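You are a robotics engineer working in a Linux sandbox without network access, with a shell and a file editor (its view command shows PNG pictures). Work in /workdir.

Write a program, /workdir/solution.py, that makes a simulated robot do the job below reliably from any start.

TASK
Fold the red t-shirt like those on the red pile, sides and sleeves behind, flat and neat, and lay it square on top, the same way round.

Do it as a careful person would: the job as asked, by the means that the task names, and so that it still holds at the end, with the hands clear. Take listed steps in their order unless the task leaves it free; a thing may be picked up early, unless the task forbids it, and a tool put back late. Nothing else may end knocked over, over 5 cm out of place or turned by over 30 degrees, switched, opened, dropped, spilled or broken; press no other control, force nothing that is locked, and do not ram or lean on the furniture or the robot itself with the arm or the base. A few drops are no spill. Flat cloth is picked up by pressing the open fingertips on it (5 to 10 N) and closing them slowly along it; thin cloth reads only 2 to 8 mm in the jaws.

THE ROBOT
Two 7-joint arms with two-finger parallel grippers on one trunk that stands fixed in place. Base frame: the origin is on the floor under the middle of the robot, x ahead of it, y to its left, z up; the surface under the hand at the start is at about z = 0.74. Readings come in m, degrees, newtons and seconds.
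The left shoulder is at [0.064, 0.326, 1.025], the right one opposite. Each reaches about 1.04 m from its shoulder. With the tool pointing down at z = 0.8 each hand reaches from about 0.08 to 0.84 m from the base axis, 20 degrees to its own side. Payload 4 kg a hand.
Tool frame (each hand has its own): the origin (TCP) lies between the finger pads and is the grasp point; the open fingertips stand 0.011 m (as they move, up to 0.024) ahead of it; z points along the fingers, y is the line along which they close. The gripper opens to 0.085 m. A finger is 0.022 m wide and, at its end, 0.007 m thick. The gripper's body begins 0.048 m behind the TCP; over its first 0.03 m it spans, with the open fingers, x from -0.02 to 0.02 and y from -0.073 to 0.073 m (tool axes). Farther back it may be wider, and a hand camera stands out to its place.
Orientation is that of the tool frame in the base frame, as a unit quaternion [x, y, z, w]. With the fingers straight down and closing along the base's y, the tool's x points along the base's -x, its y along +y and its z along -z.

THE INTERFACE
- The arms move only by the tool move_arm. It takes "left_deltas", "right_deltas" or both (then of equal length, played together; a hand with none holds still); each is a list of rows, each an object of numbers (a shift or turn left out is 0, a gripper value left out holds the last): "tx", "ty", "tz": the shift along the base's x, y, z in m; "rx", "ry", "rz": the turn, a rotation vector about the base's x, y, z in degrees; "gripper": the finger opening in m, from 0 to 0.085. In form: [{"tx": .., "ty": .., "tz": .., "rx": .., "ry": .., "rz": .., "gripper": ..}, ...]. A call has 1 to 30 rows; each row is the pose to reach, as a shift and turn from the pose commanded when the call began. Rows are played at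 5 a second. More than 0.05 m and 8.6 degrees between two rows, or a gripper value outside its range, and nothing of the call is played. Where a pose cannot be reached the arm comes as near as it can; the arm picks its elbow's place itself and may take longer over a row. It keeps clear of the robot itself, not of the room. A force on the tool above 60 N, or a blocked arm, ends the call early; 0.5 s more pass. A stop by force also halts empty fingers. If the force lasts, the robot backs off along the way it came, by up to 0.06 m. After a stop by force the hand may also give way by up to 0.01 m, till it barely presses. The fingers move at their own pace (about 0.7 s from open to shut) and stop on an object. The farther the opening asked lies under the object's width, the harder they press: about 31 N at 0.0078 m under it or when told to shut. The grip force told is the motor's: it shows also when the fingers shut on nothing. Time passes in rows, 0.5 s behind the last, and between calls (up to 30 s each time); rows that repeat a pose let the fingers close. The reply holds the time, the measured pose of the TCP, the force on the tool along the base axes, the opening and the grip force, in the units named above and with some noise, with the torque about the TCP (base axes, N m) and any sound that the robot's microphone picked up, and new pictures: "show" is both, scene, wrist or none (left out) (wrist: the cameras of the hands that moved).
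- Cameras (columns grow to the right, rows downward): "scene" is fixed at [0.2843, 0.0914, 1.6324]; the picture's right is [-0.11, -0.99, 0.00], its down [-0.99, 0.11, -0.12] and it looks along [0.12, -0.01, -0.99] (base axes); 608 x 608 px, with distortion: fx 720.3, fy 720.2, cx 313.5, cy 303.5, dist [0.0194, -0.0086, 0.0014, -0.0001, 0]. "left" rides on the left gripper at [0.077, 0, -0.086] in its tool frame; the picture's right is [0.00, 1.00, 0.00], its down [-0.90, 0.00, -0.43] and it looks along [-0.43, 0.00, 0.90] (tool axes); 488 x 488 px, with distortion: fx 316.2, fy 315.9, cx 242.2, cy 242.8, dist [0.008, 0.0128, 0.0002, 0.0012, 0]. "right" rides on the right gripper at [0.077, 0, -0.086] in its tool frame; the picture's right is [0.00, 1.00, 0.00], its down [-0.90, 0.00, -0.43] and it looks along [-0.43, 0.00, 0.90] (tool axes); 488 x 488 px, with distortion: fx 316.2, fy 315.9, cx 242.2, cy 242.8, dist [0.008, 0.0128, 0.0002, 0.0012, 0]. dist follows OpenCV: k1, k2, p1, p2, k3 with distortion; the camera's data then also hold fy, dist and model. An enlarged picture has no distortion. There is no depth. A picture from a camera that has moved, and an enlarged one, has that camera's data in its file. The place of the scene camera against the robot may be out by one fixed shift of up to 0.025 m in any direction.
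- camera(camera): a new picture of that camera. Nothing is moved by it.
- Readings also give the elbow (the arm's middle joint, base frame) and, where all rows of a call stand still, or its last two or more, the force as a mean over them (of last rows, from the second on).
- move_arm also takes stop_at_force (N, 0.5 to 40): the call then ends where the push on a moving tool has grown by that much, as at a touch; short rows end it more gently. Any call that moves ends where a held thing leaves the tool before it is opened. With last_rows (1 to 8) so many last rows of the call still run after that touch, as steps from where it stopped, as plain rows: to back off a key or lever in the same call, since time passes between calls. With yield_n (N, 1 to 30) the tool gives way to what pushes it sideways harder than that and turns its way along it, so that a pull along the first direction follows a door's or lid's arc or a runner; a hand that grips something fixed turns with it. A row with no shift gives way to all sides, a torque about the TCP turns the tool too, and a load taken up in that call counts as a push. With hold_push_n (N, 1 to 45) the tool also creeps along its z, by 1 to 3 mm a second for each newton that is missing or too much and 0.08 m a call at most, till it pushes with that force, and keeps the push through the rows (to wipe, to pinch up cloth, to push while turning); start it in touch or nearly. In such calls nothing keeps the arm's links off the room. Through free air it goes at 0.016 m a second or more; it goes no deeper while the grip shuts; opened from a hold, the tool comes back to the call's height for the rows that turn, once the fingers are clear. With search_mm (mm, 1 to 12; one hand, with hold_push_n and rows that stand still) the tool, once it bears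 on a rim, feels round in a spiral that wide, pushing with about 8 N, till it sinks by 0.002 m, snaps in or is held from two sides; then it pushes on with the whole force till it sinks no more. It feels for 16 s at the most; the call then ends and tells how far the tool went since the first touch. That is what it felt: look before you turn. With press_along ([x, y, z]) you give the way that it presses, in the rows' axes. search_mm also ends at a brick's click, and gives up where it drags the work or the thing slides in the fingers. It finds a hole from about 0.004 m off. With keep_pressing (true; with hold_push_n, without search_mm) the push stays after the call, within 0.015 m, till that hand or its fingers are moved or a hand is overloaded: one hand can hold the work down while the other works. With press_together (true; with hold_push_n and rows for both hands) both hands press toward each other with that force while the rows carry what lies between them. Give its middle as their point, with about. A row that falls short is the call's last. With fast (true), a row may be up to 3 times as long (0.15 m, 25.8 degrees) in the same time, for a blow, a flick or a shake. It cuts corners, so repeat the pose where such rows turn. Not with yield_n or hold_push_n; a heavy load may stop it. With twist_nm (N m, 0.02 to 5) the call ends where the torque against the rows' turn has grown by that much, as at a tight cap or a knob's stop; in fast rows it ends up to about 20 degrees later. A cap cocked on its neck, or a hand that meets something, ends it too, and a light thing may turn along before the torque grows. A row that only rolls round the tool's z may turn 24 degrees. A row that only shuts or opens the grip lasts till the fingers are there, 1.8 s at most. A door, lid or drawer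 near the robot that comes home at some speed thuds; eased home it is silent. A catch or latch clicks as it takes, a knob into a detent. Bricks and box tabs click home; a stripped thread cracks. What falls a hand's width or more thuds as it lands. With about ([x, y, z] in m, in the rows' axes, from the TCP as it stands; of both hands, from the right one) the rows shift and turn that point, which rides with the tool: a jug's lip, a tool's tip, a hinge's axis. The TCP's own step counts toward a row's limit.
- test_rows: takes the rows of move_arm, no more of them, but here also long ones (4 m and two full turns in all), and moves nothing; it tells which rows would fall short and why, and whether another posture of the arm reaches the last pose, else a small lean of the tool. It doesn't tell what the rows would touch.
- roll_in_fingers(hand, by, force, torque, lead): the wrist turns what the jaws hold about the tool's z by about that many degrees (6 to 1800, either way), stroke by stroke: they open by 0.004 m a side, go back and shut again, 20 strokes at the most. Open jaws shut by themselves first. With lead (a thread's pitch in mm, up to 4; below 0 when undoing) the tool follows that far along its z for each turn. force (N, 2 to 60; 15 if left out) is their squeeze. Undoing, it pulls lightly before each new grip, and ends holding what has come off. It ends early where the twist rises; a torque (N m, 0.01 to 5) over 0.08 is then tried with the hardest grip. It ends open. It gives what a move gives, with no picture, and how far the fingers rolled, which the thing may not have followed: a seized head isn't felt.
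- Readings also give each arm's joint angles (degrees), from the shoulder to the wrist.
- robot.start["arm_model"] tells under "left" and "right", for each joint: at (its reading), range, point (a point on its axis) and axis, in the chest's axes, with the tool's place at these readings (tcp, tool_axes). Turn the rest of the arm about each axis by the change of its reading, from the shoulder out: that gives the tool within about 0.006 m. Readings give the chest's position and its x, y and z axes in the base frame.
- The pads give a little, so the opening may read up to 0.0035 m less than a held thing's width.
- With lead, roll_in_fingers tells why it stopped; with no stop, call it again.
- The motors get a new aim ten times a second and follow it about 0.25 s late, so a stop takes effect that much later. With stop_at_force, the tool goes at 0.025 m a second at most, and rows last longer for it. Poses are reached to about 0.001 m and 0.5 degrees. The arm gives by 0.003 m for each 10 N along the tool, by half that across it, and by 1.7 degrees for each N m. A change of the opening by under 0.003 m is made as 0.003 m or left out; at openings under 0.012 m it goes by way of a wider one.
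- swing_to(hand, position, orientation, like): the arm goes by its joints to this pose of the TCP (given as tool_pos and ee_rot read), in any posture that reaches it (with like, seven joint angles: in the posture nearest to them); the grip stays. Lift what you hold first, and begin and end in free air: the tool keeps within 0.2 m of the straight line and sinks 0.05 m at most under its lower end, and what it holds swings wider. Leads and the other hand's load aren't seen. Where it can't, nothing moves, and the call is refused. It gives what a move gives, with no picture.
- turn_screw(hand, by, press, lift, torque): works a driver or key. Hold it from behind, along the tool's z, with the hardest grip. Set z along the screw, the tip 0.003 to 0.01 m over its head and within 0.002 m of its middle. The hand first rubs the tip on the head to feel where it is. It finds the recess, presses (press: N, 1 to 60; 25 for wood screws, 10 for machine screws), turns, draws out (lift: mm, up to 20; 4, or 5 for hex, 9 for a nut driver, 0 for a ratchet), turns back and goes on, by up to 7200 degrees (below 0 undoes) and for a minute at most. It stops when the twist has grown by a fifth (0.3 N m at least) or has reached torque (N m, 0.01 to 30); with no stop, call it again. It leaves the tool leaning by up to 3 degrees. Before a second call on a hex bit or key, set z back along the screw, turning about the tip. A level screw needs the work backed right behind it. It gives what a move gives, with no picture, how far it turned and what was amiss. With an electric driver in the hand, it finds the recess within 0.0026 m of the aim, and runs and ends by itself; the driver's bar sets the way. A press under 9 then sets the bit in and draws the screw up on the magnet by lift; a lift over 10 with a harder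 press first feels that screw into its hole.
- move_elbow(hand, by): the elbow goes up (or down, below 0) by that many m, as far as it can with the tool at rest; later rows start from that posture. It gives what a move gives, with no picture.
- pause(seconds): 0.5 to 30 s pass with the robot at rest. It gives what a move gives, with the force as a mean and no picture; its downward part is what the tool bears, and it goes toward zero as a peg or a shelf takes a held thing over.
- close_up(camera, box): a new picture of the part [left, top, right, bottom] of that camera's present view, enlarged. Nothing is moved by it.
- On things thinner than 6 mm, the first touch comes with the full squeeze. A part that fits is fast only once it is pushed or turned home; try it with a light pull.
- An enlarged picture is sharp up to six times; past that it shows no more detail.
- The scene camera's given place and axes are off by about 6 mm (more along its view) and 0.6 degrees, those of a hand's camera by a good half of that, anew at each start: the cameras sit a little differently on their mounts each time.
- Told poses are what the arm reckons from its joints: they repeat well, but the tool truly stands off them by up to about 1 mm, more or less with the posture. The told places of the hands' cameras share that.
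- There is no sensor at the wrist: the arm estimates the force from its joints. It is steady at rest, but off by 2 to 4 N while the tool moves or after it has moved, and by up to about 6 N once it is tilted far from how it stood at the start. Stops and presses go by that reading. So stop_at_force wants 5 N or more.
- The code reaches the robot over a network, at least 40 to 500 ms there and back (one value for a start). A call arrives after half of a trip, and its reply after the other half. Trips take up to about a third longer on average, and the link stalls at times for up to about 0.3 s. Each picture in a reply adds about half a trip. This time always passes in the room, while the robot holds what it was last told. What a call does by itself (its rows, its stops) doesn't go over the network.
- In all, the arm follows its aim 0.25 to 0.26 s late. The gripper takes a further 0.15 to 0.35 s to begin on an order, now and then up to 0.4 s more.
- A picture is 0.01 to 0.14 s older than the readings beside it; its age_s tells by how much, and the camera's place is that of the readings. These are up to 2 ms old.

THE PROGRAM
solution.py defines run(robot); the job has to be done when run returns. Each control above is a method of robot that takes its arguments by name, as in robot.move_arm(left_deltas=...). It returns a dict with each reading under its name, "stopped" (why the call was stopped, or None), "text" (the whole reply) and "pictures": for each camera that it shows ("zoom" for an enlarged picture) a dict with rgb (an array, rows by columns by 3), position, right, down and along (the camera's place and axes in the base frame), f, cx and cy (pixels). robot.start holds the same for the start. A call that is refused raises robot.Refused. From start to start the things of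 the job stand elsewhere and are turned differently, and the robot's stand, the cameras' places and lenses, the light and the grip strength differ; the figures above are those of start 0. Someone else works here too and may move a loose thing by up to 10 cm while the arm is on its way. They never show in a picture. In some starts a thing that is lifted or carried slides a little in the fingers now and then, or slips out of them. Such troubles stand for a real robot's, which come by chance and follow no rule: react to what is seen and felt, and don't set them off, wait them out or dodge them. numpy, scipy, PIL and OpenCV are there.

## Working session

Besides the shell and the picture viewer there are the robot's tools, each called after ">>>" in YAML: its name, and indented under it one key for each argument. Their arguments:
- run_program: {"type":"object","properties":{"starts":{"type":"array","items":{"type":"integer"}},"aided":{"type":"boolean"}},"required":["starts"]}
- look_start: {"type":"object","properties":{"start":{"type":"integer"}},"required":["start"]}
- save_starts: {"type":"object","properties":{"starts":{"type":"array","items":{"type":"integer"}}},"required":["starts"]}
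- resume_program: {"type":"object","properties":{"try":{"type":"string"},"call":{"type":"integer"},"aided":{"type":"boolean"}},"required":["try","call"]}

Start 0 reads:
time_s: 0.0
left_tool_pos: [0.4703, 0.2723, 1.0792]
left_ee_rot: [-0.001, 1.0, -0.001, 0.001]
left_contact_force: [0.0, 0.0, 0.0]
left_moment: [0.0, 0.0, 0.0]
left_width: 0.0852
left_grip_force: 0.0
left_joint angles: [137.6, -44.0, 80.8, 85.5, 44.1, 99.6, 128.9]
left_elbow: [0.28, 0.516, 1.332]
right_tool_pos: [0.4507, -0.0902, 1.1117]
right_ee_rot: [0.0, 1.0, 0.0, 0.0]
right_contact_force: [0.0, 0.0, 0.0]
right_moment: [0.0, 0.0, 0.0]
right_width: 0.0852
right_grip_force: 0.0
right_joint angles: [20.4, 21.1, -17.3, 69.3, 6.2, 90.4, 143.4]
right_elbow: [0.202, -0.2833, 1.418]
chest position: [0.0, -0.0, 1.0246]
chest axes: [[1.0, -0.0002, 0.0], [0.0002, 1.0, 0.0], [0.0, 0.0, 1.0]]
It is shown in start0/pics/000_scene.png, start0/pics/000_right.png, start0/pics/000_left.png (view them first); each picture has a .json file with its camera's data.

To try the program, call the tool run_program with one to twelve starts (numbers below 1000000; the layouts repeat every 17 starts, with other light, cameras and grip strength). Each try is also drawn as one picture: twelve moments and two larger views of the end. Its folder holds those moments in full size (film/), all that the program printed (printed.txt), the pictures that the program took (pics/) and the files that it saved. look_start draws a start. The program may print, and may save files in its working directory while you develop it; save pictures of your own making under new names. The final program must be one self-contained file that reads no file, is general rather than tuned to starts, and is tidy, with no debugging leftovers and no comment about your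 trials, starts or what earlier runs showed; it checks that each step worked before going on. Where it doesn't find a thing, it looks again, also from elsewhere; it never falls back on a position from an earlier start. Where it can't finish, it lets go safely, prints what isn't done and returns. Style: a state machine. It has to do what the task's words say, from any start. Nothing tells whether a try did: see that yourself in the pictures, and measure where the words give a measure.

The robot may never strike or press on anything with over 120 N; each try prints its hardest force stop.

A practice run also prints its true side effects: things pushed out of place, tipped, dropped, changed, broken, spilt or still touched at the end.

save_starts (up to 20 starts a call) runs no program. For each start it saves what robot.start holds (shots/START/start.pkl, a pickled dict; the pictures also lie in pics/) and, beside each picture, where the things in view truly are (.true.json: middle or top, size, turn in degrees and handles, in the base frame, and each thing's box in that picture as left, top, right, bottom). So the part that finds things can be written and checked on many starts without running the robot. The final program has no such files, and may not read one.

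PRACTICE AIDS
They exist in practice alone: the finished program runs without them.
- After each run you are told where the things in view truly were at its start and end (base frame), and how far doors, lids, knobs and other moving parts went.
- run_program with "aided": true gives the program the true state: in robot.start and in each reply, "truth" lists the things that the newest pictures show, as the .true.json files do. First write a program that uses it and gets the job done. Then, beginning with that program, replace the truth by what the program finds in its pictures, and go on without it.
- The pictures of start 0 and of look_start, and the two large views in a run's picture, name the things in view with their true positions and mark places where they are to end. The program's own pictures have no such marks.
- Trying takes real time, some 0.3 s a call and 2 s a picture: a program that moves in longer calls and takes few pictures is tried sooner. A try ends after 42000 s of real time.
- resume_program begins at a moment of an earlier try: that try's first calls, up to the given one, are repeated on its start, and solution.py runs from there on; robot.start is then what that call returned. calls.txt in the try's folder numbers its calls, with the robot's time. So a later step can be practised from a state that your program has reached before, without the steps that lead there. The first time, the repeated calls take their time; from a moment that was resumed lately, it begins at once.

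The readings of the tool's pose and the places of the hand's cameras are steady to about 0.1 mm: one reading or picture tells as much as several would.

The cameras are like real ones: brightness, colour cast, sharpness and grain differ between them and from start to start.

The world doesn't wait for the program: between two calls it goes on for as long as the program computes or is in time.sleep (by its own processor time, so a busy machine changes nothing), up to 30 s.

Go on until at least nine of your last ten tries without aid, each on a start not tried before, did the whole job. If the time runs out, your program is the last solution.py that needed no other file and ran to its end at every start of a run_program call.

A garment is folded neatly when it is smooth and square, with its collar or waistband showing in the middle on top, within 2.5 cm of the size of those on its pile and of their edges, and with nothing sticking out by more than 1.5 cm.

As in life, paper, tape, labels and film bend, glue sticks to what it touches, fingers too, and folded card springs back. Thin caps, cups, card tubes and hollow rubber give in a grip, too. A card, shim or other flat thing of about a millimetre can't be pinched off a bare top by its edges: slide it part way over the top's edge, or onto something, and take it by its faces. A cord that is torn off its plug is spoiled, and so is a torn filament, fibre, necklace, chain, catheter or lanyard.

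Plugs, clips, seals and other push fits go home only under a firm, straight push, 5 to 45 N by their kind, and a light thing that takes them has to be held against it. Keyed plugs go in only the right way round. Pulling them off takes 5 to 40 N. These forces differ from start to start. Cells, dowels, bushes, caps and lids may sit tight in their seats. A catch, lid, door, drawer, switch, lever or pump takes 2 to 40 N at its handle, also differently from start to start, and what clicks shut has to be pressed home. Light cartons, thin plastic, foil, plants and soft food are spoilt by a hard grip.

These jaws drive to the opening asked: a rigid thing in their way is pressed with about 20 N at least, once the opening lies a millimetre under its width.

```bash
cd /workdir; ls -laR . | head -50; cat start0/pics/*.json; nproc; free -g; python3 -V; pip list 2>/dev/null
```

```text
.:
total 16
drwxr-xr-x  4 agent agent 4096 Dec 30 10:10 .
drwxr-xr-x 22 root  root  4096 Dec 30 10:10 ..
drwxr-xr-x  2 agent agent 4096 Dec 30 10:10 pics
drwxr-xr-x  3 agent agent 4096 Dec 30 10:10 start0

./pics:
total 8
drwxr-xr-x 2 agent agent 4096 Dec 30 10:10 .
drwxr-xr-x 4 agent agent 4096 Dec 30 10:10 ..

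./start0:
total 12
drwxr-xr-x 3 agent agent 4096 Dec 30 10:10 .
drwxr-xr-x 4 agent agent 4096 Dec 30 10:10 ..
drwxr-xr-x 2 agent agent 4096 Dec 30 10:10 pics

./start0/pics:
total 992
drwxr-xr-x 2 agent agent   4096 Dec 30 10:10 .
drwxr-xr-x 3 agent agent   4096 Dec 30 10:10 ..
-rw-r--r-- 1 agent agent    273 Jan  1  1970 000_left.json
-rw-r--r-- 1 agent agent 267338 Jan  1  1970 000_left.png
-rw-r--r-- 1 agent agent    267 Jan  1  1970 000_right.json
-rw-r--r-- 1 agent agent 264078 Jan  1  1970 000_right.png
-rw-r--r-- 1 agent agent    278 Jan  1  1970 000_scene.json
-rw-r--r-- 1 agent agent 455687 Jan  1  1970 000_scene.png
{"position": [0.3934, 0.2726, 1.1655], "right": [-0.0011, 1.0, -0.0022], "down": [0.9024, 0.0019, 0.4311], "along": [0.4311, -0.0015, -0.9024], "f": 316.2, "cx": 242.2, "cy": 242.8, "fy": 315.9, "dist": [0.008, 0.0128, 0.0002, 0.0012, 0], "model": "radial", "age_s": 0.052}{"position": [0.3739, -0.09, 1.1976], "right": [0.0006, 1.0, -0.0007], "down": [0.9028, -0.0003, 0.43], "along": [0.43, -0.001, -0.9028], "f": 316.2, "cx": 242.2, "cy": 242.8, "fy": 315.9, "dist": [0.008, 0.0128, 0.0002, 0.0012, 0], "model": "radial", "age_s": 0.021}{"position": [0.2843, 0.0914, 1.6324], "right": [-0.1138, -0.9935, 0.0], "down": [-0.9858, 0.1129, -0.1241], "along": [0.1233, -0.0141, -0.9923], "f": 720.3, "cx": 313.5, "cy": 303.5, "fy": 720.2, "dist": [0.0194, -0.0086, 0.0014, -0.0001, 0], "model": "radial", "age_s": 0.068}2
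               total        used        free      shared  buff/cache   available
Mem:               3           0           3           0           0           3
Swap:              0           0           0
Python 3.13.15
```

View /workdir/start0/pics/000_scene.png

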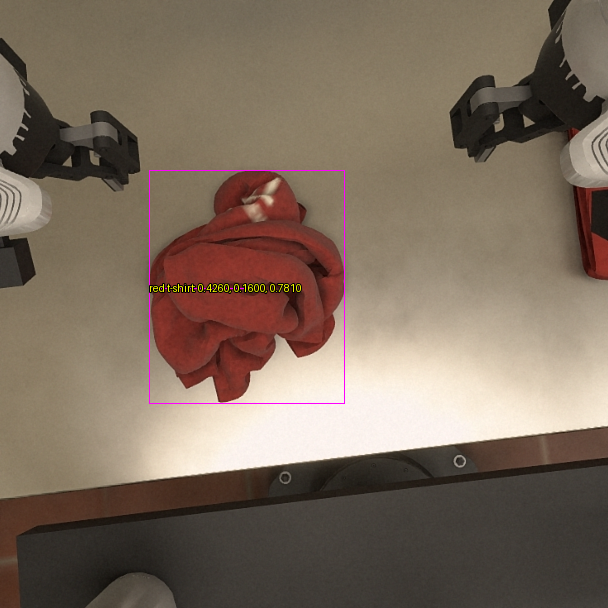

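View /workdir/start0/pics/000_right.png

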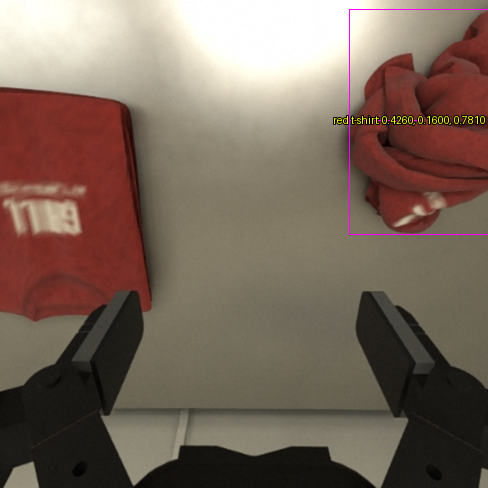

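View /workdir/start0/pics/000_left.png

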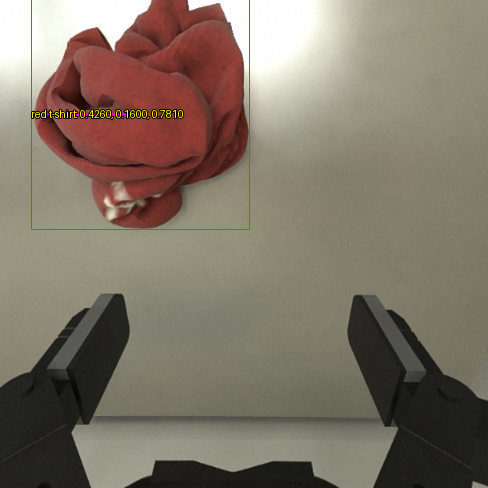

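>>> save_starts:
  starts: [0,1,2,3,4,5,6,7,8,9,10,11,12,13,14,15,16]

```text
shots/0: start.pkl, pics/000_scene.true.json, pics/000_right.true.json, pics/000_left.true.json
shots/1: start.pkl, pics/000_scene.true.json, pics/000_right.true.json, pics/000_left.true.json
shots/2: start.pkl, pics/000_scene.true.json, pics/000_right.true.json, pics/000_left.true.json
shots/3: start.pkl, pics/000_scene.true.json, pics/000_right.true.json, pics/000_left.true.json
shots/4: start.pkl, pics/000_scene.true.json, pics/000_right.true.json, pics/000_left.true.json
shots/5: start.pkl, pics/000_scene.true.json, pics/000_right.true.json, pics/000_left.true.json
shots/6: start.pkl, pics/000_scene.true.json, pics/000_right.true.json, pics/000_left.true.json
shots/7: start.pkl, pics/000_scene.true.json, pics/000_right.true.json, pics/000_left.true.json
shots/8: start.pkl, pics/000_scene.true.json, pics/000_right.true.json, pics/000_left.true.json
shots/9: start.pkl, pics/000_scene.true.json, pics/000_right.true.json, pics/000_left.true.json
shots/10: start.pkl, pics/000_scene.true.json, pics/000_right.true.json, pics/000_left.true.json
shots/11: start.pkl, pics/000_scene.true.json, pics/000_right.true.json, pics/000_left.true.json
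shots/12: start.pkl, pics/000_scene.true.json, pics/000_right.true.json, pics/000_left.true.json
shots/13: start.pkl, pics/000_scene.true.json, pics/000_right.true.json, pics/000_left.true.json
shots/14: start.pkl, pics/000_scene.true.json, pics/000_right.true.json, pics/000_left.true.json
shots/15: start.pkl, pics/000_scene.true.json, pics/000_right.true.json, pics/000_left.true.json
shots/16: start.pkl, pics/000_scene.true.json, pics/000_right.true.json, pics/000_left.true.json
```

>>> look_start:
  start: 1

```text
time_s: 0.0
left_tool_pos: [0.4187, 0.3474, 1.1095]
left_ee_rot: [-0.002, 1.0, 0.0, 0.001]
left_contact_force: [0.0, 0.0, 0.0]
left_moment: [0.0, 0.0, 0.0]
left_width: 0.0853
left_grip_force: 0.3
left_joint angles: [117.9, -38.9, 72.9, 89.8, 37.7, 100.7, 138.5]
left_elbow: [0.1899, 0.5549, 1.3558]
right_tool_pos: [0.4458, -0.1125, 1.1167]
right_ee_rot: [0.0, 1.0, 0.0, 0.0]
right_contact_force: [0.0, 0.0, 0.0]
right_moment: [0.0, 0.0, 0.0]
right_width: 0.0853
right_grip_force: 0.0
right_joint angles: [13.7, 19.5, -23.8, 71.4, 7.7, 90.6, 143.9]
right_elbow: [0.1958, -0.3029, 1.422]
chest position: [0.0001, 0.0, 1.0247]
chest axes: [[1.0, -0.0002, 0.0], [0.0002, 1.0, 0.0], [0.0, 0.0, 1.0]]
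pictures: runs/002_start1/pics/000_scene.png, runs/002_start1/pics/000_right.png, runs/002_start1/pics/000_left.png
```

```bash
cd /workdir; ls; ls shots/0 shots/0/pics; for i in 0 1 2 3; do cat shots/$i/pics/*.true.json; echo; done; python3 -c "
import pickle
d=pickle.load(open('shots/0/start.pkl','rb'))
for k,v in d.items():
    if k!='pictures': print(k,repr(v)[:3000])
for k,v in d['pictures'].items(): print(k,{a:(b if a!='rgb' else b.shape) for a,b in v.items()})
"; python3 -c "
import importlib.metadata as m
print([(d.name,d.version) for d in m.distributions()])"; which gcc g++ cc clang rustc go
```

```text
pics
runs
shots
start0
shots/0:
pics
start.pkl

shots/0/pics:
000_left.json
000_left.png
000_left.true.json
000_right.json
000_right.png
000_right.true.json
000_scene.json
000_scene.png
000_scene.true.json
{"time_s": 0.0, "things": [{"name": "red t-shirt", "centre": [0.426, 0.16, 0.781], "corners": [[0.568, 0.151, 0.742], [0.437, 0.279, 0.747], [0.288, 0.208, 0.753], [0.408, 0.048, 0.769]], "top_z": 0.881, "own_corners": [[0.292, 0.21, 0.742], [0.427, 0.179, 0.741], [0.337, 0.086, 0.743], [0.36, 0.242, 0.741]], "lies_open": 0.13, "neck": [0.567, 0.145, 0.749], "box": [31, -6, 249, 229]}]}{"time_s": 0.0, "things": [{"name": "red t-shirt", "centre": [0.426, 0.16, 0.781], "corners": [[0.568, 0.151, 0.742], [0.437, 0.279, 0.747], [0.288, 0.208, 0.753], [0.408, 0.048, 0.769]], "top_z": 0.881, "own_corners": [[0.292, 0.21, 0.742], [0.427, 0.179, 0.741], [0.337, 0.086, 0.743], [0.36, 0.242, 0.741]], "lies_open": 0.13, "neck": [0.567, 0.145, 0.749], "box": [349, 9, 494, 234]}]}{"time_s": 0.0, "things": [{"name": "red t-shirt", "centre": [0.426, 0.16, 0.781], "corners": [[0.568, 0.151, 0.742], [0.437, 0.279, 0.747], [0.288, 0.208, 0.753], [0.408, 0.048, 0.769]], "top_z":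 0.881, "own_corners": [[0.292, 0.21, 0.742], [0.427, 0.179, 0.741], [0.337, 0.086, 0.743], [0.36, 0.242, 0.741]], "lies_open": 0.13, "neck": [0.567, 0.145, 0.749], "box": [149, 170, 344, 403]}]}
{"time_s": 0.0, "things": [{"name": "red t-shirt", "centre": [0.609, 0.198, 0.781], "corners": [[0.747, 0.165, 0.742], [0.652, 0.31, 0.751], [0.481, 0.269, 0.753], [0.571, 0.091, 0.769]], "top_z": 0.881, "own_corners": [[0.485, 0.27, 0.742], [0.613, 0.217, 0.741], [0.508, 0.141, 0.743], [0.558, 0.29, 0.741]], "lies_open": 0.13, "neck": [0.744, 0.159, 0.749], "box": [66, 194, 226, 349]}, {"name": "folded red t-shirt", "centre": [0.704, -0.206, 0.769], "size": [0.286, 0.372, 0.02], "yaw": -108.0, "tilt": 0, "foot_top_z": [0.76, 0.779], "box": [-5, 262, 4, 402]}]}{"time_s": 0.0, "things": [{"name": "red t-shirt", "centre": [0.609, 0.198, 0.781], "corners": [[0.747, 0.165, 0.742], [0.652, 0.31, 0.751], [0.481, 0.269, 0.753], [0.571, 0.091, 0.769]], "top_z": 0.881, "own_corners": [[0.485, 0.27, 0.742], [0.613, 0.217, 0.741], [0.508, 0.141, 0.743], [0.558, 0.29, 0.741]], "lies_open": 0.13, "neck": [0.744, 0.159, 0.749], "box": [370, 176, 490, 332]}, {"name": "folded red t-shirt", "centre": [0.704, -0.206, 0.769], "size": [0.286, 0.372, 0.02], "yaw": -108.0, "tilt": 0, "foot_top_z": [0.76, 0.779], "box": [103, 193, 300, 388]}]}{"time_s": 0.0, "things": [{"name": "red t-shirt", "centre": [0.609, 0.198, 0.781], "corners": [[0.747, 0.165, 0.742], [0.652, 0.31, 0.751], [0.481, 0.269, 0.753], [0.571, 0.091, 0.769]], "top_z": 0.881, "own_corners": [[0.485, 0.27, 0.742], [0.613, 0.217, 0.741], [0.508, 0.141, 0.743], [0.558, 0.29, 0.741]], "lies_open": 0.13, "neck": [0.744, 0.159, 0.749], "box": [2, 218, 222, 472]}, {"name": "folded red t-shirt", "centre": [0.704, -0.206, 0.769], "size": [0.286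, 0.372, 0.02], "yaw": -108.0, "tilt": 0, "foot_top_z": [0.76, 0.779], "box": [314, 43, 567, 305]}]}
{"time_s": 0.0, "things": [{"name": "red t-shirt", "centre": [0.509, -0.376, 0.781], "corners": [[0.648, -0.4, 0.742], [0.533, -0.258, 0.747], [0.377, -0.313, 0.753], [0.478, -0.486, 0.769]], "top_z": 0.881, "own_corners": [[0.381, -0.311, 0.742], [0.512, -0.357, 0.741], [0.412, -0.439, 0.743], [0.452, -0.287, 0.741]], "lies_open": 0.13, "neck": [0.646, -0.407, 0.749], "box": [-4, 152, 85, 320]}, {"name": "folded red t-shirt", "centre": [0.589, -0.77, 0.769], "size": [0.286, 0.372, 0.02], "yaw": -73.0, "tilt": 0, "foot_top_z": [0.76, 0.779]}, {"name": "folded red t-shirt", "centre": [0.593, -0.776, 0.749], "size": [0.286, 0.372, 0.02], "yaw": -75.0, "tilt": 0, "foot_top_z": [0.736, 0.762]}]}{"time_s": 0.0, "things": [{"name": "red t-shirt", "centre": [0.509, -0.376, 0.781], "corners": [[0.648, -0.4, 0.742], [0.533, -0.258, 0.747], [0.377, -0.313, 0.753], [0.478, -0.486, 0.769]], "top_z": 0.881, "own_corners": [[0.381, -0.311, 0.742], [0.512, -0.357, 0.741], [0.412, -0.439, 0.743], [0.452, -0.287, 0.741]], "lies_open": 0.13, "neck": [0.646, -0.407, 0.749], "box": [316, 64, 492, 300]}, {"name": "folded red t-shirt", "centre": [0.589, -0.77, 0.769], "size": [0.286, 0.372, 0.02], "yaw": -73.0, "tilt": 0, "foot_top_z": [0.76, 0.779], "box": [-5, 73, 225, 363]}, {"name": "folded red t-shirt", "centre": [0.593, -0.776, 0.749], "size": [0.286, 0.372, 0.02], "yaw": -75.0, "tilt": 0, "foot_top_z": [0.736, 0.762], "box": [-5, 73, 184, 216]}]}{"time_s": 0.0, "things": [{"name": "red t-shirt", "centre": [0.509, -0.376, 0.781], "corners": [[0.648, -0.4, 0.742], [0.533, -0.258, 0.747], [0.377, -0.313, 0.753], [0.478, -0.486, 0.769]], "top_z": 0.881, "own_corners": [[0.381, -0.311, 0.742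], [0.512, -0.357, 0.741], [0.412, -0.439, 0.743], [0.452, -0.287, 0.741]], "lies_open": 0.13, "neck": [0.646, -0.407, 0.749], "box": [177, 178, 374, 405]}, {"name": "folded red t-shirt", "centre": [0.589, -0.77, 0.769], "size": [0.286, 0.372, 0.02], "yaw": -73.0, "tilt": 0, "foot_top_z": [0.76, 0.779], "box": [213, -11, 511, 95]}, {"name": "folded red t-shirt", "centre": [0.593, -0.776, 0.749], "size": [0.286, 0.372, 0.02], "yaw": -75.0, "tilt": 0, "foot_top_z": [0.736, 0.762], "box": [289, 31, 512, 102]}]}
{"time_s": 0.0, "things": [{"name": "red t-shirt", "centre": [0.41, 0.039, 0.781], "corners": [[0.541, 0.094, 0.742], [0.379, 0.155, 0.751], [0.265, 0.021, 0.753], [0.443, -0.07, 0.769]], "top_z": 0.881, "own_corners": [[0.268, 0.024, 0.742], [0.403, 0.056, 0.741], [0.363, -0.066, 0.743], [0.315, 0.083, 0.741]], "lies_open": 0.13, "neck": [0.543, 0.087, 0.749], "box": [35, -2, 230, 247]}, {"name": "folded red t-shirt", "centre": [0.536, -0.39, 0.769], "size": [0.286, 0.372, 0.02], "yaw": -96.0, "tilt": 0, "foot_top_z": [0.76, 0.779]}, {"name": "folded red t-shirt", "centre": [0.54, -0.403, 0.749], "size": [0.286, 0.372, 0.02], "yaw": -99.0, "tilt": 0, "foot_top_z": [0.736, 0.762]}]}{"time_s": 0.0, "things": [{"name": "red t-shirt", "centre": [0.41, 0.039, 0.781], "corners": [[0.541, 0.094, 0.742], [0.379, 0.155, 0.751], [0.265, 0.021, 0.753], [0.443, -0.07, 0.769]], "top_z": 0.881, "own_corners": [[0.268, 0.024, 0.742], [0.403, 0.056, 0.741], [0.363, -0.066, 0.743], [0.315, 0.083, 0.741]], "lies_open": 0.13, "neck": [0.543, 0.087, 0.749], "box": [309, -8, 494, 258]}, {"name": "folded red t-shirt", "centre": [0.536, -0.39, 0.769], "size": [0.286, 0.372, 0.02], "yaw": -96.0, "tilt": 0, "foot_top_z": [0.76, 0.779], "box": [-5, 86, 168, 346]}, {"name": "folded red t-shirt",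 "centre": [0.54, -0.403, 0.749], "size": [0.286, 0.372, 0.02], "yaw": -99.0, "tilt": 0, "foot_top_z": [0.736, 0.762], "box": [-5, 77, 171, 215]}]}{"time_s": 0.0, "things": [{"name": "red t-shirt", "centre": [0.41, 0.039, 0.781], "corners": [[0.541, 0.094, 0.742], [0.379, 0.155, 0.751], [0.265, 0.021, 0.753], [0.443, -0.07, 0.769]], "top_z": 0.881, "own_corners": [[0.268, 0.024, 0.742], [0.403, 0.056, 0.741], [0.363, -0.066, 0.743], [0.315, 0.083, 0.741]], "lies_open": 0.13, "neck": [0.543, 0.087, 0.749], "box": [121, 233, 342, 498]}, {"name": "folded red t-shirt", "centre": [0.536, -0.39, 0.769], "size": [0.286, 0.372, 0.02], "yaw": -96.0, "tilt": 0, "foot_top_z": [0.76, 0.779], "box": [373, -11, 628, 257]}, {"name": "folded red t-shirt", "centre": [0.54, -0.403, 0.749], "size": [0.286, 0.372, 0.02], "yaw": -99.0, "tilt": 0, "foot_top_z": [0.736, 0.762], "box": [420, 123, 628, 265]}]}
stopped None
text 'time_s: 0.0\nleft_tool_pos: [0.4703, 0.2723, 1.0792]\nleft_ee_rot: [-0.001, 1.0, -0.001, 0.001]\nleft_contact_force: [0.0, 0.0, 0.0]\nleft_moment: [0.0, 0.0, 0.0]\nleft_width: 0.0852\nleft_grip_force: 0.0\nleft_joint angles: [137.6, -44.0, 80.8, 85.5, 44.1, 99.6, 128.9]\nleft_elbow: [0.28, 0.516, 1.332]\nright_tool_pos: [0.4507, -0.0902, 1.1117]\nright_ee_rot: [0.0, 1.0, 0.0, 0.0]\nright_contact_force: [0.0, 0.0, 0.0]\nright_moment: [0.0, 0.0, 0.0]\nright_width: 0.0852\nright_grip_force: 0.0\nright_joint angles: [20.4, 21.1, -17.3, 69.3, 6.2, 90.4, 143.4]\nright_elbow: [0.202, -0.2833, 1.418]\nchest position: [0.0, -0.0, 1.0246]\nchest axes: [[1.0, -0.0002, 0.0], [0.0002, 1.0, 0.0], [0.0, 0.0, 1.0]]'
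time_s 0.0
left_tool_pos [0.4703, 0.2723, 1.0792]
left_ee_rot [-0.001, 1.0, -0.001, 0.001]
left_contact_force [0.0, 0.0, 0.0]
left_moment [0.0, 0.0, 0.0]
left_width 0.0852
left_grip_force 0.0
left_joint angles [137.6, -44.0, 80.8, 85.5, 44.1, 99.6, 128.9]
left_elbow [0.28, 0.516, 1.332]
right_tool_pos [0.4507, -0.0902, 1.1117]
right_ee_rot [0.0, 1.0, 0.0, 0.0]
right_contact_force [0.0, 0.0, 0.0]
right_moment [0.0, 0.0, 0.0]
right_width 0.0852
right_grip_force 0.0
right_joint angles [20.4, 21.1, -17.3, 69.3, 6.2, 90.4, 143.4]
right_elbow [0.202, -0.2833, 1.418]
chest position [0.0, -0.0, 1.0246]
chest axes [[1.0, -0.0002, 0.0], [0.0002, 1.0, 0.0], [0.0, 0.0, 1.0]]
arm_model {'left': {'at': [137.57, -44.0, 80.77, 85.48, 44.08, 99.57, 128.86], 'range': [[-175.0, 175.0], [-126.0, 126.0], [-175.0, 175.0], [2.0, 145.0], [-175.0, 175.0], [-117.0, 117.0], [-175.0, 175.0]], 'point': [[0.06, 0.33, -0.1284], [0.0636, 0.326, 0.0], [0.1758, 0.4199, 0.1513], [0.2797, 0.5162, 0.307], [0.4047, 0.3541, 0.3463], [0.4702, 0.2727, 0.3641], [0.4702, 0.2724, 0.1967]], 'axis': [[0.0, 0.0, -1.0], [0.6747, -0.7381, 0.0], [0.5128, 0.4687, 0.7193], [0.6323, 0.3606, -0.6857], [0.6194, -0.767, 0.1677], [0.778, 0.6283, 0.0], [0.001, -0.0012, -1.0]], 'slides': [False, False, False, False, False, False, False], 'tcp': [0.4704, 0.2723, 0.0546], 'tool_axes': [[-1.0, -0.0012, -0.001], [-0.0012, 1.0, -0.0012], [0.001, -0.0012, -1.0]]}, 'right': {'at': [20.4, 21.13, -17.35, 69.32, 6.17, 90.43, 143.36], 'range': [[-175.0, 175.0], [-126.0, 126.0], [-175.0, 175.0], [2.0, 145.0], [-175.0, 175.0], [-117.0, 117.0], [-175.0, 175.0]], 'point': [[0.06, -0.33, -0.1284], [0.0619, -0.335, 0.0], [0.1352, -0.3146, 0.1962], [0.2025, -0.283, 0.3931], [0.366, -0.1537, 0.3954], [0.451, -0.0904, 0.3962], [0.4509, -0.0902, 0.2287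]], 'axis': [[0.0, 0.0, 1.0], [-0.3486, 0.9373, 0.0], [-0.3379, -0.1257, -0.9327], [-0.5935, 0.7977, 0.1075], [-0.8028, -0.5963, -0.0075], [-0.5963, 0.8028, 0.0], [0.0, 0.0, 1.0]], 'slides': [False, False, False, False, False, False, False], 'tcp': [0.4509, -0.0902, 0.0867], 'tool_axes': [[-1.0, 0.0006, 0.0], [0.0006, 1.0, 0.0], [0.0, 0.0, -1.0]]}}
scene {'position': array([0.2843, 0.0914, 1.6324]), 'right': array([-0.1138, -0.9935,  0.    ]), 'down': array([-0.9858,  0.1129, -0.1241]), 'along': array([ 0.1233, -0.0141, -0.9923]), 'f': 720.3, 'cx': 313.5, 'cy': 303.5, 'fy': 720.2, 'dist': array([ 0.0194, -0.0086,  0.0014, -0.0001,  0.    ]), 'model': 'radial', 'age_s': 0.068, 'rgb': (608, 608, 3)}
right {'position': array([ 0.3739, -0.09  ,  1.1976]), 'right': array([ 6.e-04,  1.e+00, -7.e-04]), 'down': array([ 9.028e-01, -3.000e-04,  4.300e-01]), 'along': array([ 0.43  , -0.001 , -0.9028]), 'f': 316.2, 'cx': 242.2, 'cy': 242.8, 'fy': 315.9, 'dist': array([0.008 , 0.0128, 0.0002, 0.0012, 0.    ]), 'model': 'radial', 'age_s': 0.021, 'rgb': (488, 488, 3)}
left {'position': array([0.3934, 0.2726, 1.1655]), 'right': array([-0.0011,  1.    , -0.0022]), 'down': array([0.9024, 0.0019, 0.4311]), 'along': array([ 0.4311, -0.0015, -0.9024]), 'f': 316.2, 'cx': 242.2, 'cy': 242.8, 'fy': 315.9, 'dist': array([0.008 , 0.0128, 0.0002, 0.0012, 0.    ]), 'model': 'radial', 'age_s': 0.052, 'rgb': (488, 488, 3)}
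[('opencv-python-headless', '4.12.0.88'), ('PyOpenGL', '3.1.10'), ('scipy', '1.16.1'), ('pillow', '12.3.0'), ('fsspec', '2024.12.0'), ('numpy', '2.3.5'), ('absl-py', '2.2.2'), ('glfw', '2.10.0'), ('mujoco', '3.10.0'), ('etils', '1.12.0'), ('typing_extensions', '4.15.0'), ('importlib_resources', '6.4.4'), ('zipp', '3.21.0')]which: no gcc in (/usr/local/sbin:/usr/local/bin:/usr/sbin:/usr/bin:/sbin:/bin)
which: no g++ in (/usr/local/sbin:/usr/local/bin:/usr/sbin:/usr/bin:/sbin:/bin)
which: no cc in (/usr/local/sbin:/usr/local/bin:/usr/sbin:/usr/bin:/sbin:/bin)
which: no clang in (/usr/local/sbin:/usr/local/bin:/usr/sbin:/usr/bin:/sbin:/bin)
which: no rustc in (/usr/local/sbin:/usr/local/bin:/usr/sbin:/usr/bin:/sbin:/bin)
which: no go in (/usr/local/sbin:/usr/local/bin:/usr/sbin:/usr/bin:/sbin:/bin)
```

```bash
cd /workdir; mkdir -p dev; cat > dev/mont.py <<'E'
import pickle,numpy as np,cv2
from PIL import Image
rows=[]
for i in range(17):
    d=pickle.load(open(f'shots/{i}/start.pkl','rb'))
    ims=[cv2.resize(d['pictures'][c]['rgb'],(300,300),interpolation=cv2.INTER_AREA) for c in('scene','left','right')]
    im=np.hstack(ims).copy();cv2.putText(im,str(i),(5,20),0,.7,(255,255,0),2);rows.append(im)
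    p=d['pictures']['scene'];print(i,np.round(p['position'],3),np.round(p['along'],2),np.round(p['right'],2),p['f'],p['rgb'].shape,d['pictures']['left']['f'],d['pictures']['left']['rgb'].shape,d['left_tool_pos'],d['right_tool_pos'])
rows.append(rows[0]*0)
for k in range(2):
    r=rows[k*10:k*10+10]
    Image.fromarray(np.vstack([np.hstack(r[j:j+2]) for j in range(0,len(r),2)])).save(f'dev/m{k}.png')
E
python3 dev/mont.py
```

```text
0 [0.284 0.091 1.632] [ 0.12 -0.01 -0.99] [-0.11 -0.99  0.  ] 720.3 (608, 608, 3) 316.2 (488, 488, 3) [0.4703, 0.2723, 1.0792] [0.4507, -0.0902, 1.1117]
1 [0.257 0.109 1.621] [ 0.37 -0.12 -0.92] [-0.32 -0.95  0.  ] 828.7 (608, 608, 3) 316.2 (488, 488, 3) [0.4187, 0.3474, 1.1095] [0.4458, -0.1125, 1.1167]
2 [ 0.378 -0.226  1.704] [ 0.09 -0.18 -0.98] [-0.89 -0.46  0.  ] 828.7 (608, 608, 3) 316.2 (488, 488, 3) [0.3754, -0.0045, 1.1196] [0.4757, -0.5747, 1.033]
3 [0.199 0.041 1.586] [ 0.26 -0.13 -0.96] [-0.45 -0.89  0.  ] 828.7 (608, 608, 3) 316.2 (488, 488, 3) [0.4266, 0.1737, 1.0904] [0.433, -0.1538, 1.0532]
4 [ 0.573 -0.208  1.567] [-0.34 -0.04 -0.94] [-0.11  0.99  0.  ] 828.7 (608, 608, 3) 316.2 (488, 488, 3) [0.4503, -0.091, 1.0347] [0.4326, -0.4542, 1.078]
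5 [0.362 0.2   1.664] [-0.02 -0.25 -0.97] [-1.    0.06  0.  ] 828.7 (608, 608, 3) 316.2 (488, 488, 3) [0.5547, 0.3878, 1.0219] [0.4542, -0.0683, 1.1044]
6 [0.344 0.132 1.574] [ 0.2  -0.26 -0.95] [-0.8  -0.61  0.  ] 828.7 (608, 608, 3) 316.2 (488, 488, 3) [0.4268, 0.1698, 1.0678] [0.4395, -0.1336, 1.0819]
7 [0.401 0.233 1.662] [ 0.05  0.29 -0.96] [ 0.99 -0.16  0.  ] 828.7 (608, 608, 3) 316.2 (488, 488, 3) [0.4735, 0.5848, 1.0378] [0.3748, 0.0294, 0.9928]
8 [ 0.377 -0.119  1.611] [ 0.07  0.29 -0.96] [ 0.97 -0.25  0.  ] 828.7 (608, 608, 3) 316.2 (488, 488, 3) [0.4237, 0.1783, 1.0739] [0.4862, -0.2419, 1.0334]
9 [0.196 0.051 1.553] [ 0.38 -0.15 -0.91] [-0.36 -0.93  0.  ] 828.7 (608, 608, 3) 316.2 (488, 488, 3) [0.5298, 0.1211, 1.0136] [0.4093, -0.2096, 1.0843]
10 [ 0.642 -0.08   1.594] [-0.25 -0.03 -0.97] [-0.12  0.99  0.  ] 737.2 (608, 608, 3) 316.2 (488, 488, 3) [0.4522, 0.0824, 1.0777] [0.4465, -0.31, 1.0391]
11 [0.252 0.06  1.637] [ 0.19  0.02 -0.98] [ 0.12 -0.99  0.  ] 694.0 (608, 608, 3) 316.2 (488, 488, 3) [0.4548, 0.2985, 1.0882] [0.4447, -0.117, 1.0419]
12 [ 0.291 -0.101  1.637] [ 0.16  0.11 -0.98] [ 0.56 -0.83  0.  ] 828.7 (608, 608, 3) 316.2 (488, 488, 3) [0.4558, 0.0603, 1.1229] [0.4638, -0.2841, 1.0537]
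13 [ 0.267 -0.179  1.669] [ 0.25  0.12 -0.96] [ 0.43 -0.9   0.  ] 828.7 (608, 608, 3) 316.2 (488, 488, 3) [0.5412, 0.0491, 1.0693] [0.4923, -0.4259, 1.0911]
14 [ 0.639 -0.057  1.586] [-0.3   0.01 -0.95] [0.02 1.   0.  ] 828.7 (608, 608, 3) 316.2 (488, 488, 3) [0.4452, 0.1147, 1.0434] [0.4106, -0.2073, 1.0947]
15 [ 0.322 -0.219  1.684] [ 0.28 -0.13 -0.95] [-0.42 -0.91  0.  ] 554.4 (608, 608, 3) 316.2 (488, 488, 3) [0.5428, -0.0077, 1.0658] [0.3634, -0.5602, 1.0697]
16 [ 0.429 -0.064  1.576] [ 0.15  0.23 -0.96] [ 0.85 -0.53  0.  ] 828.7 (608, 608, 3) 316.2 (488, 488, 3) [0.4986, 0.2166, 1.042] [0.4485, -0.1019, 1.0535]
```

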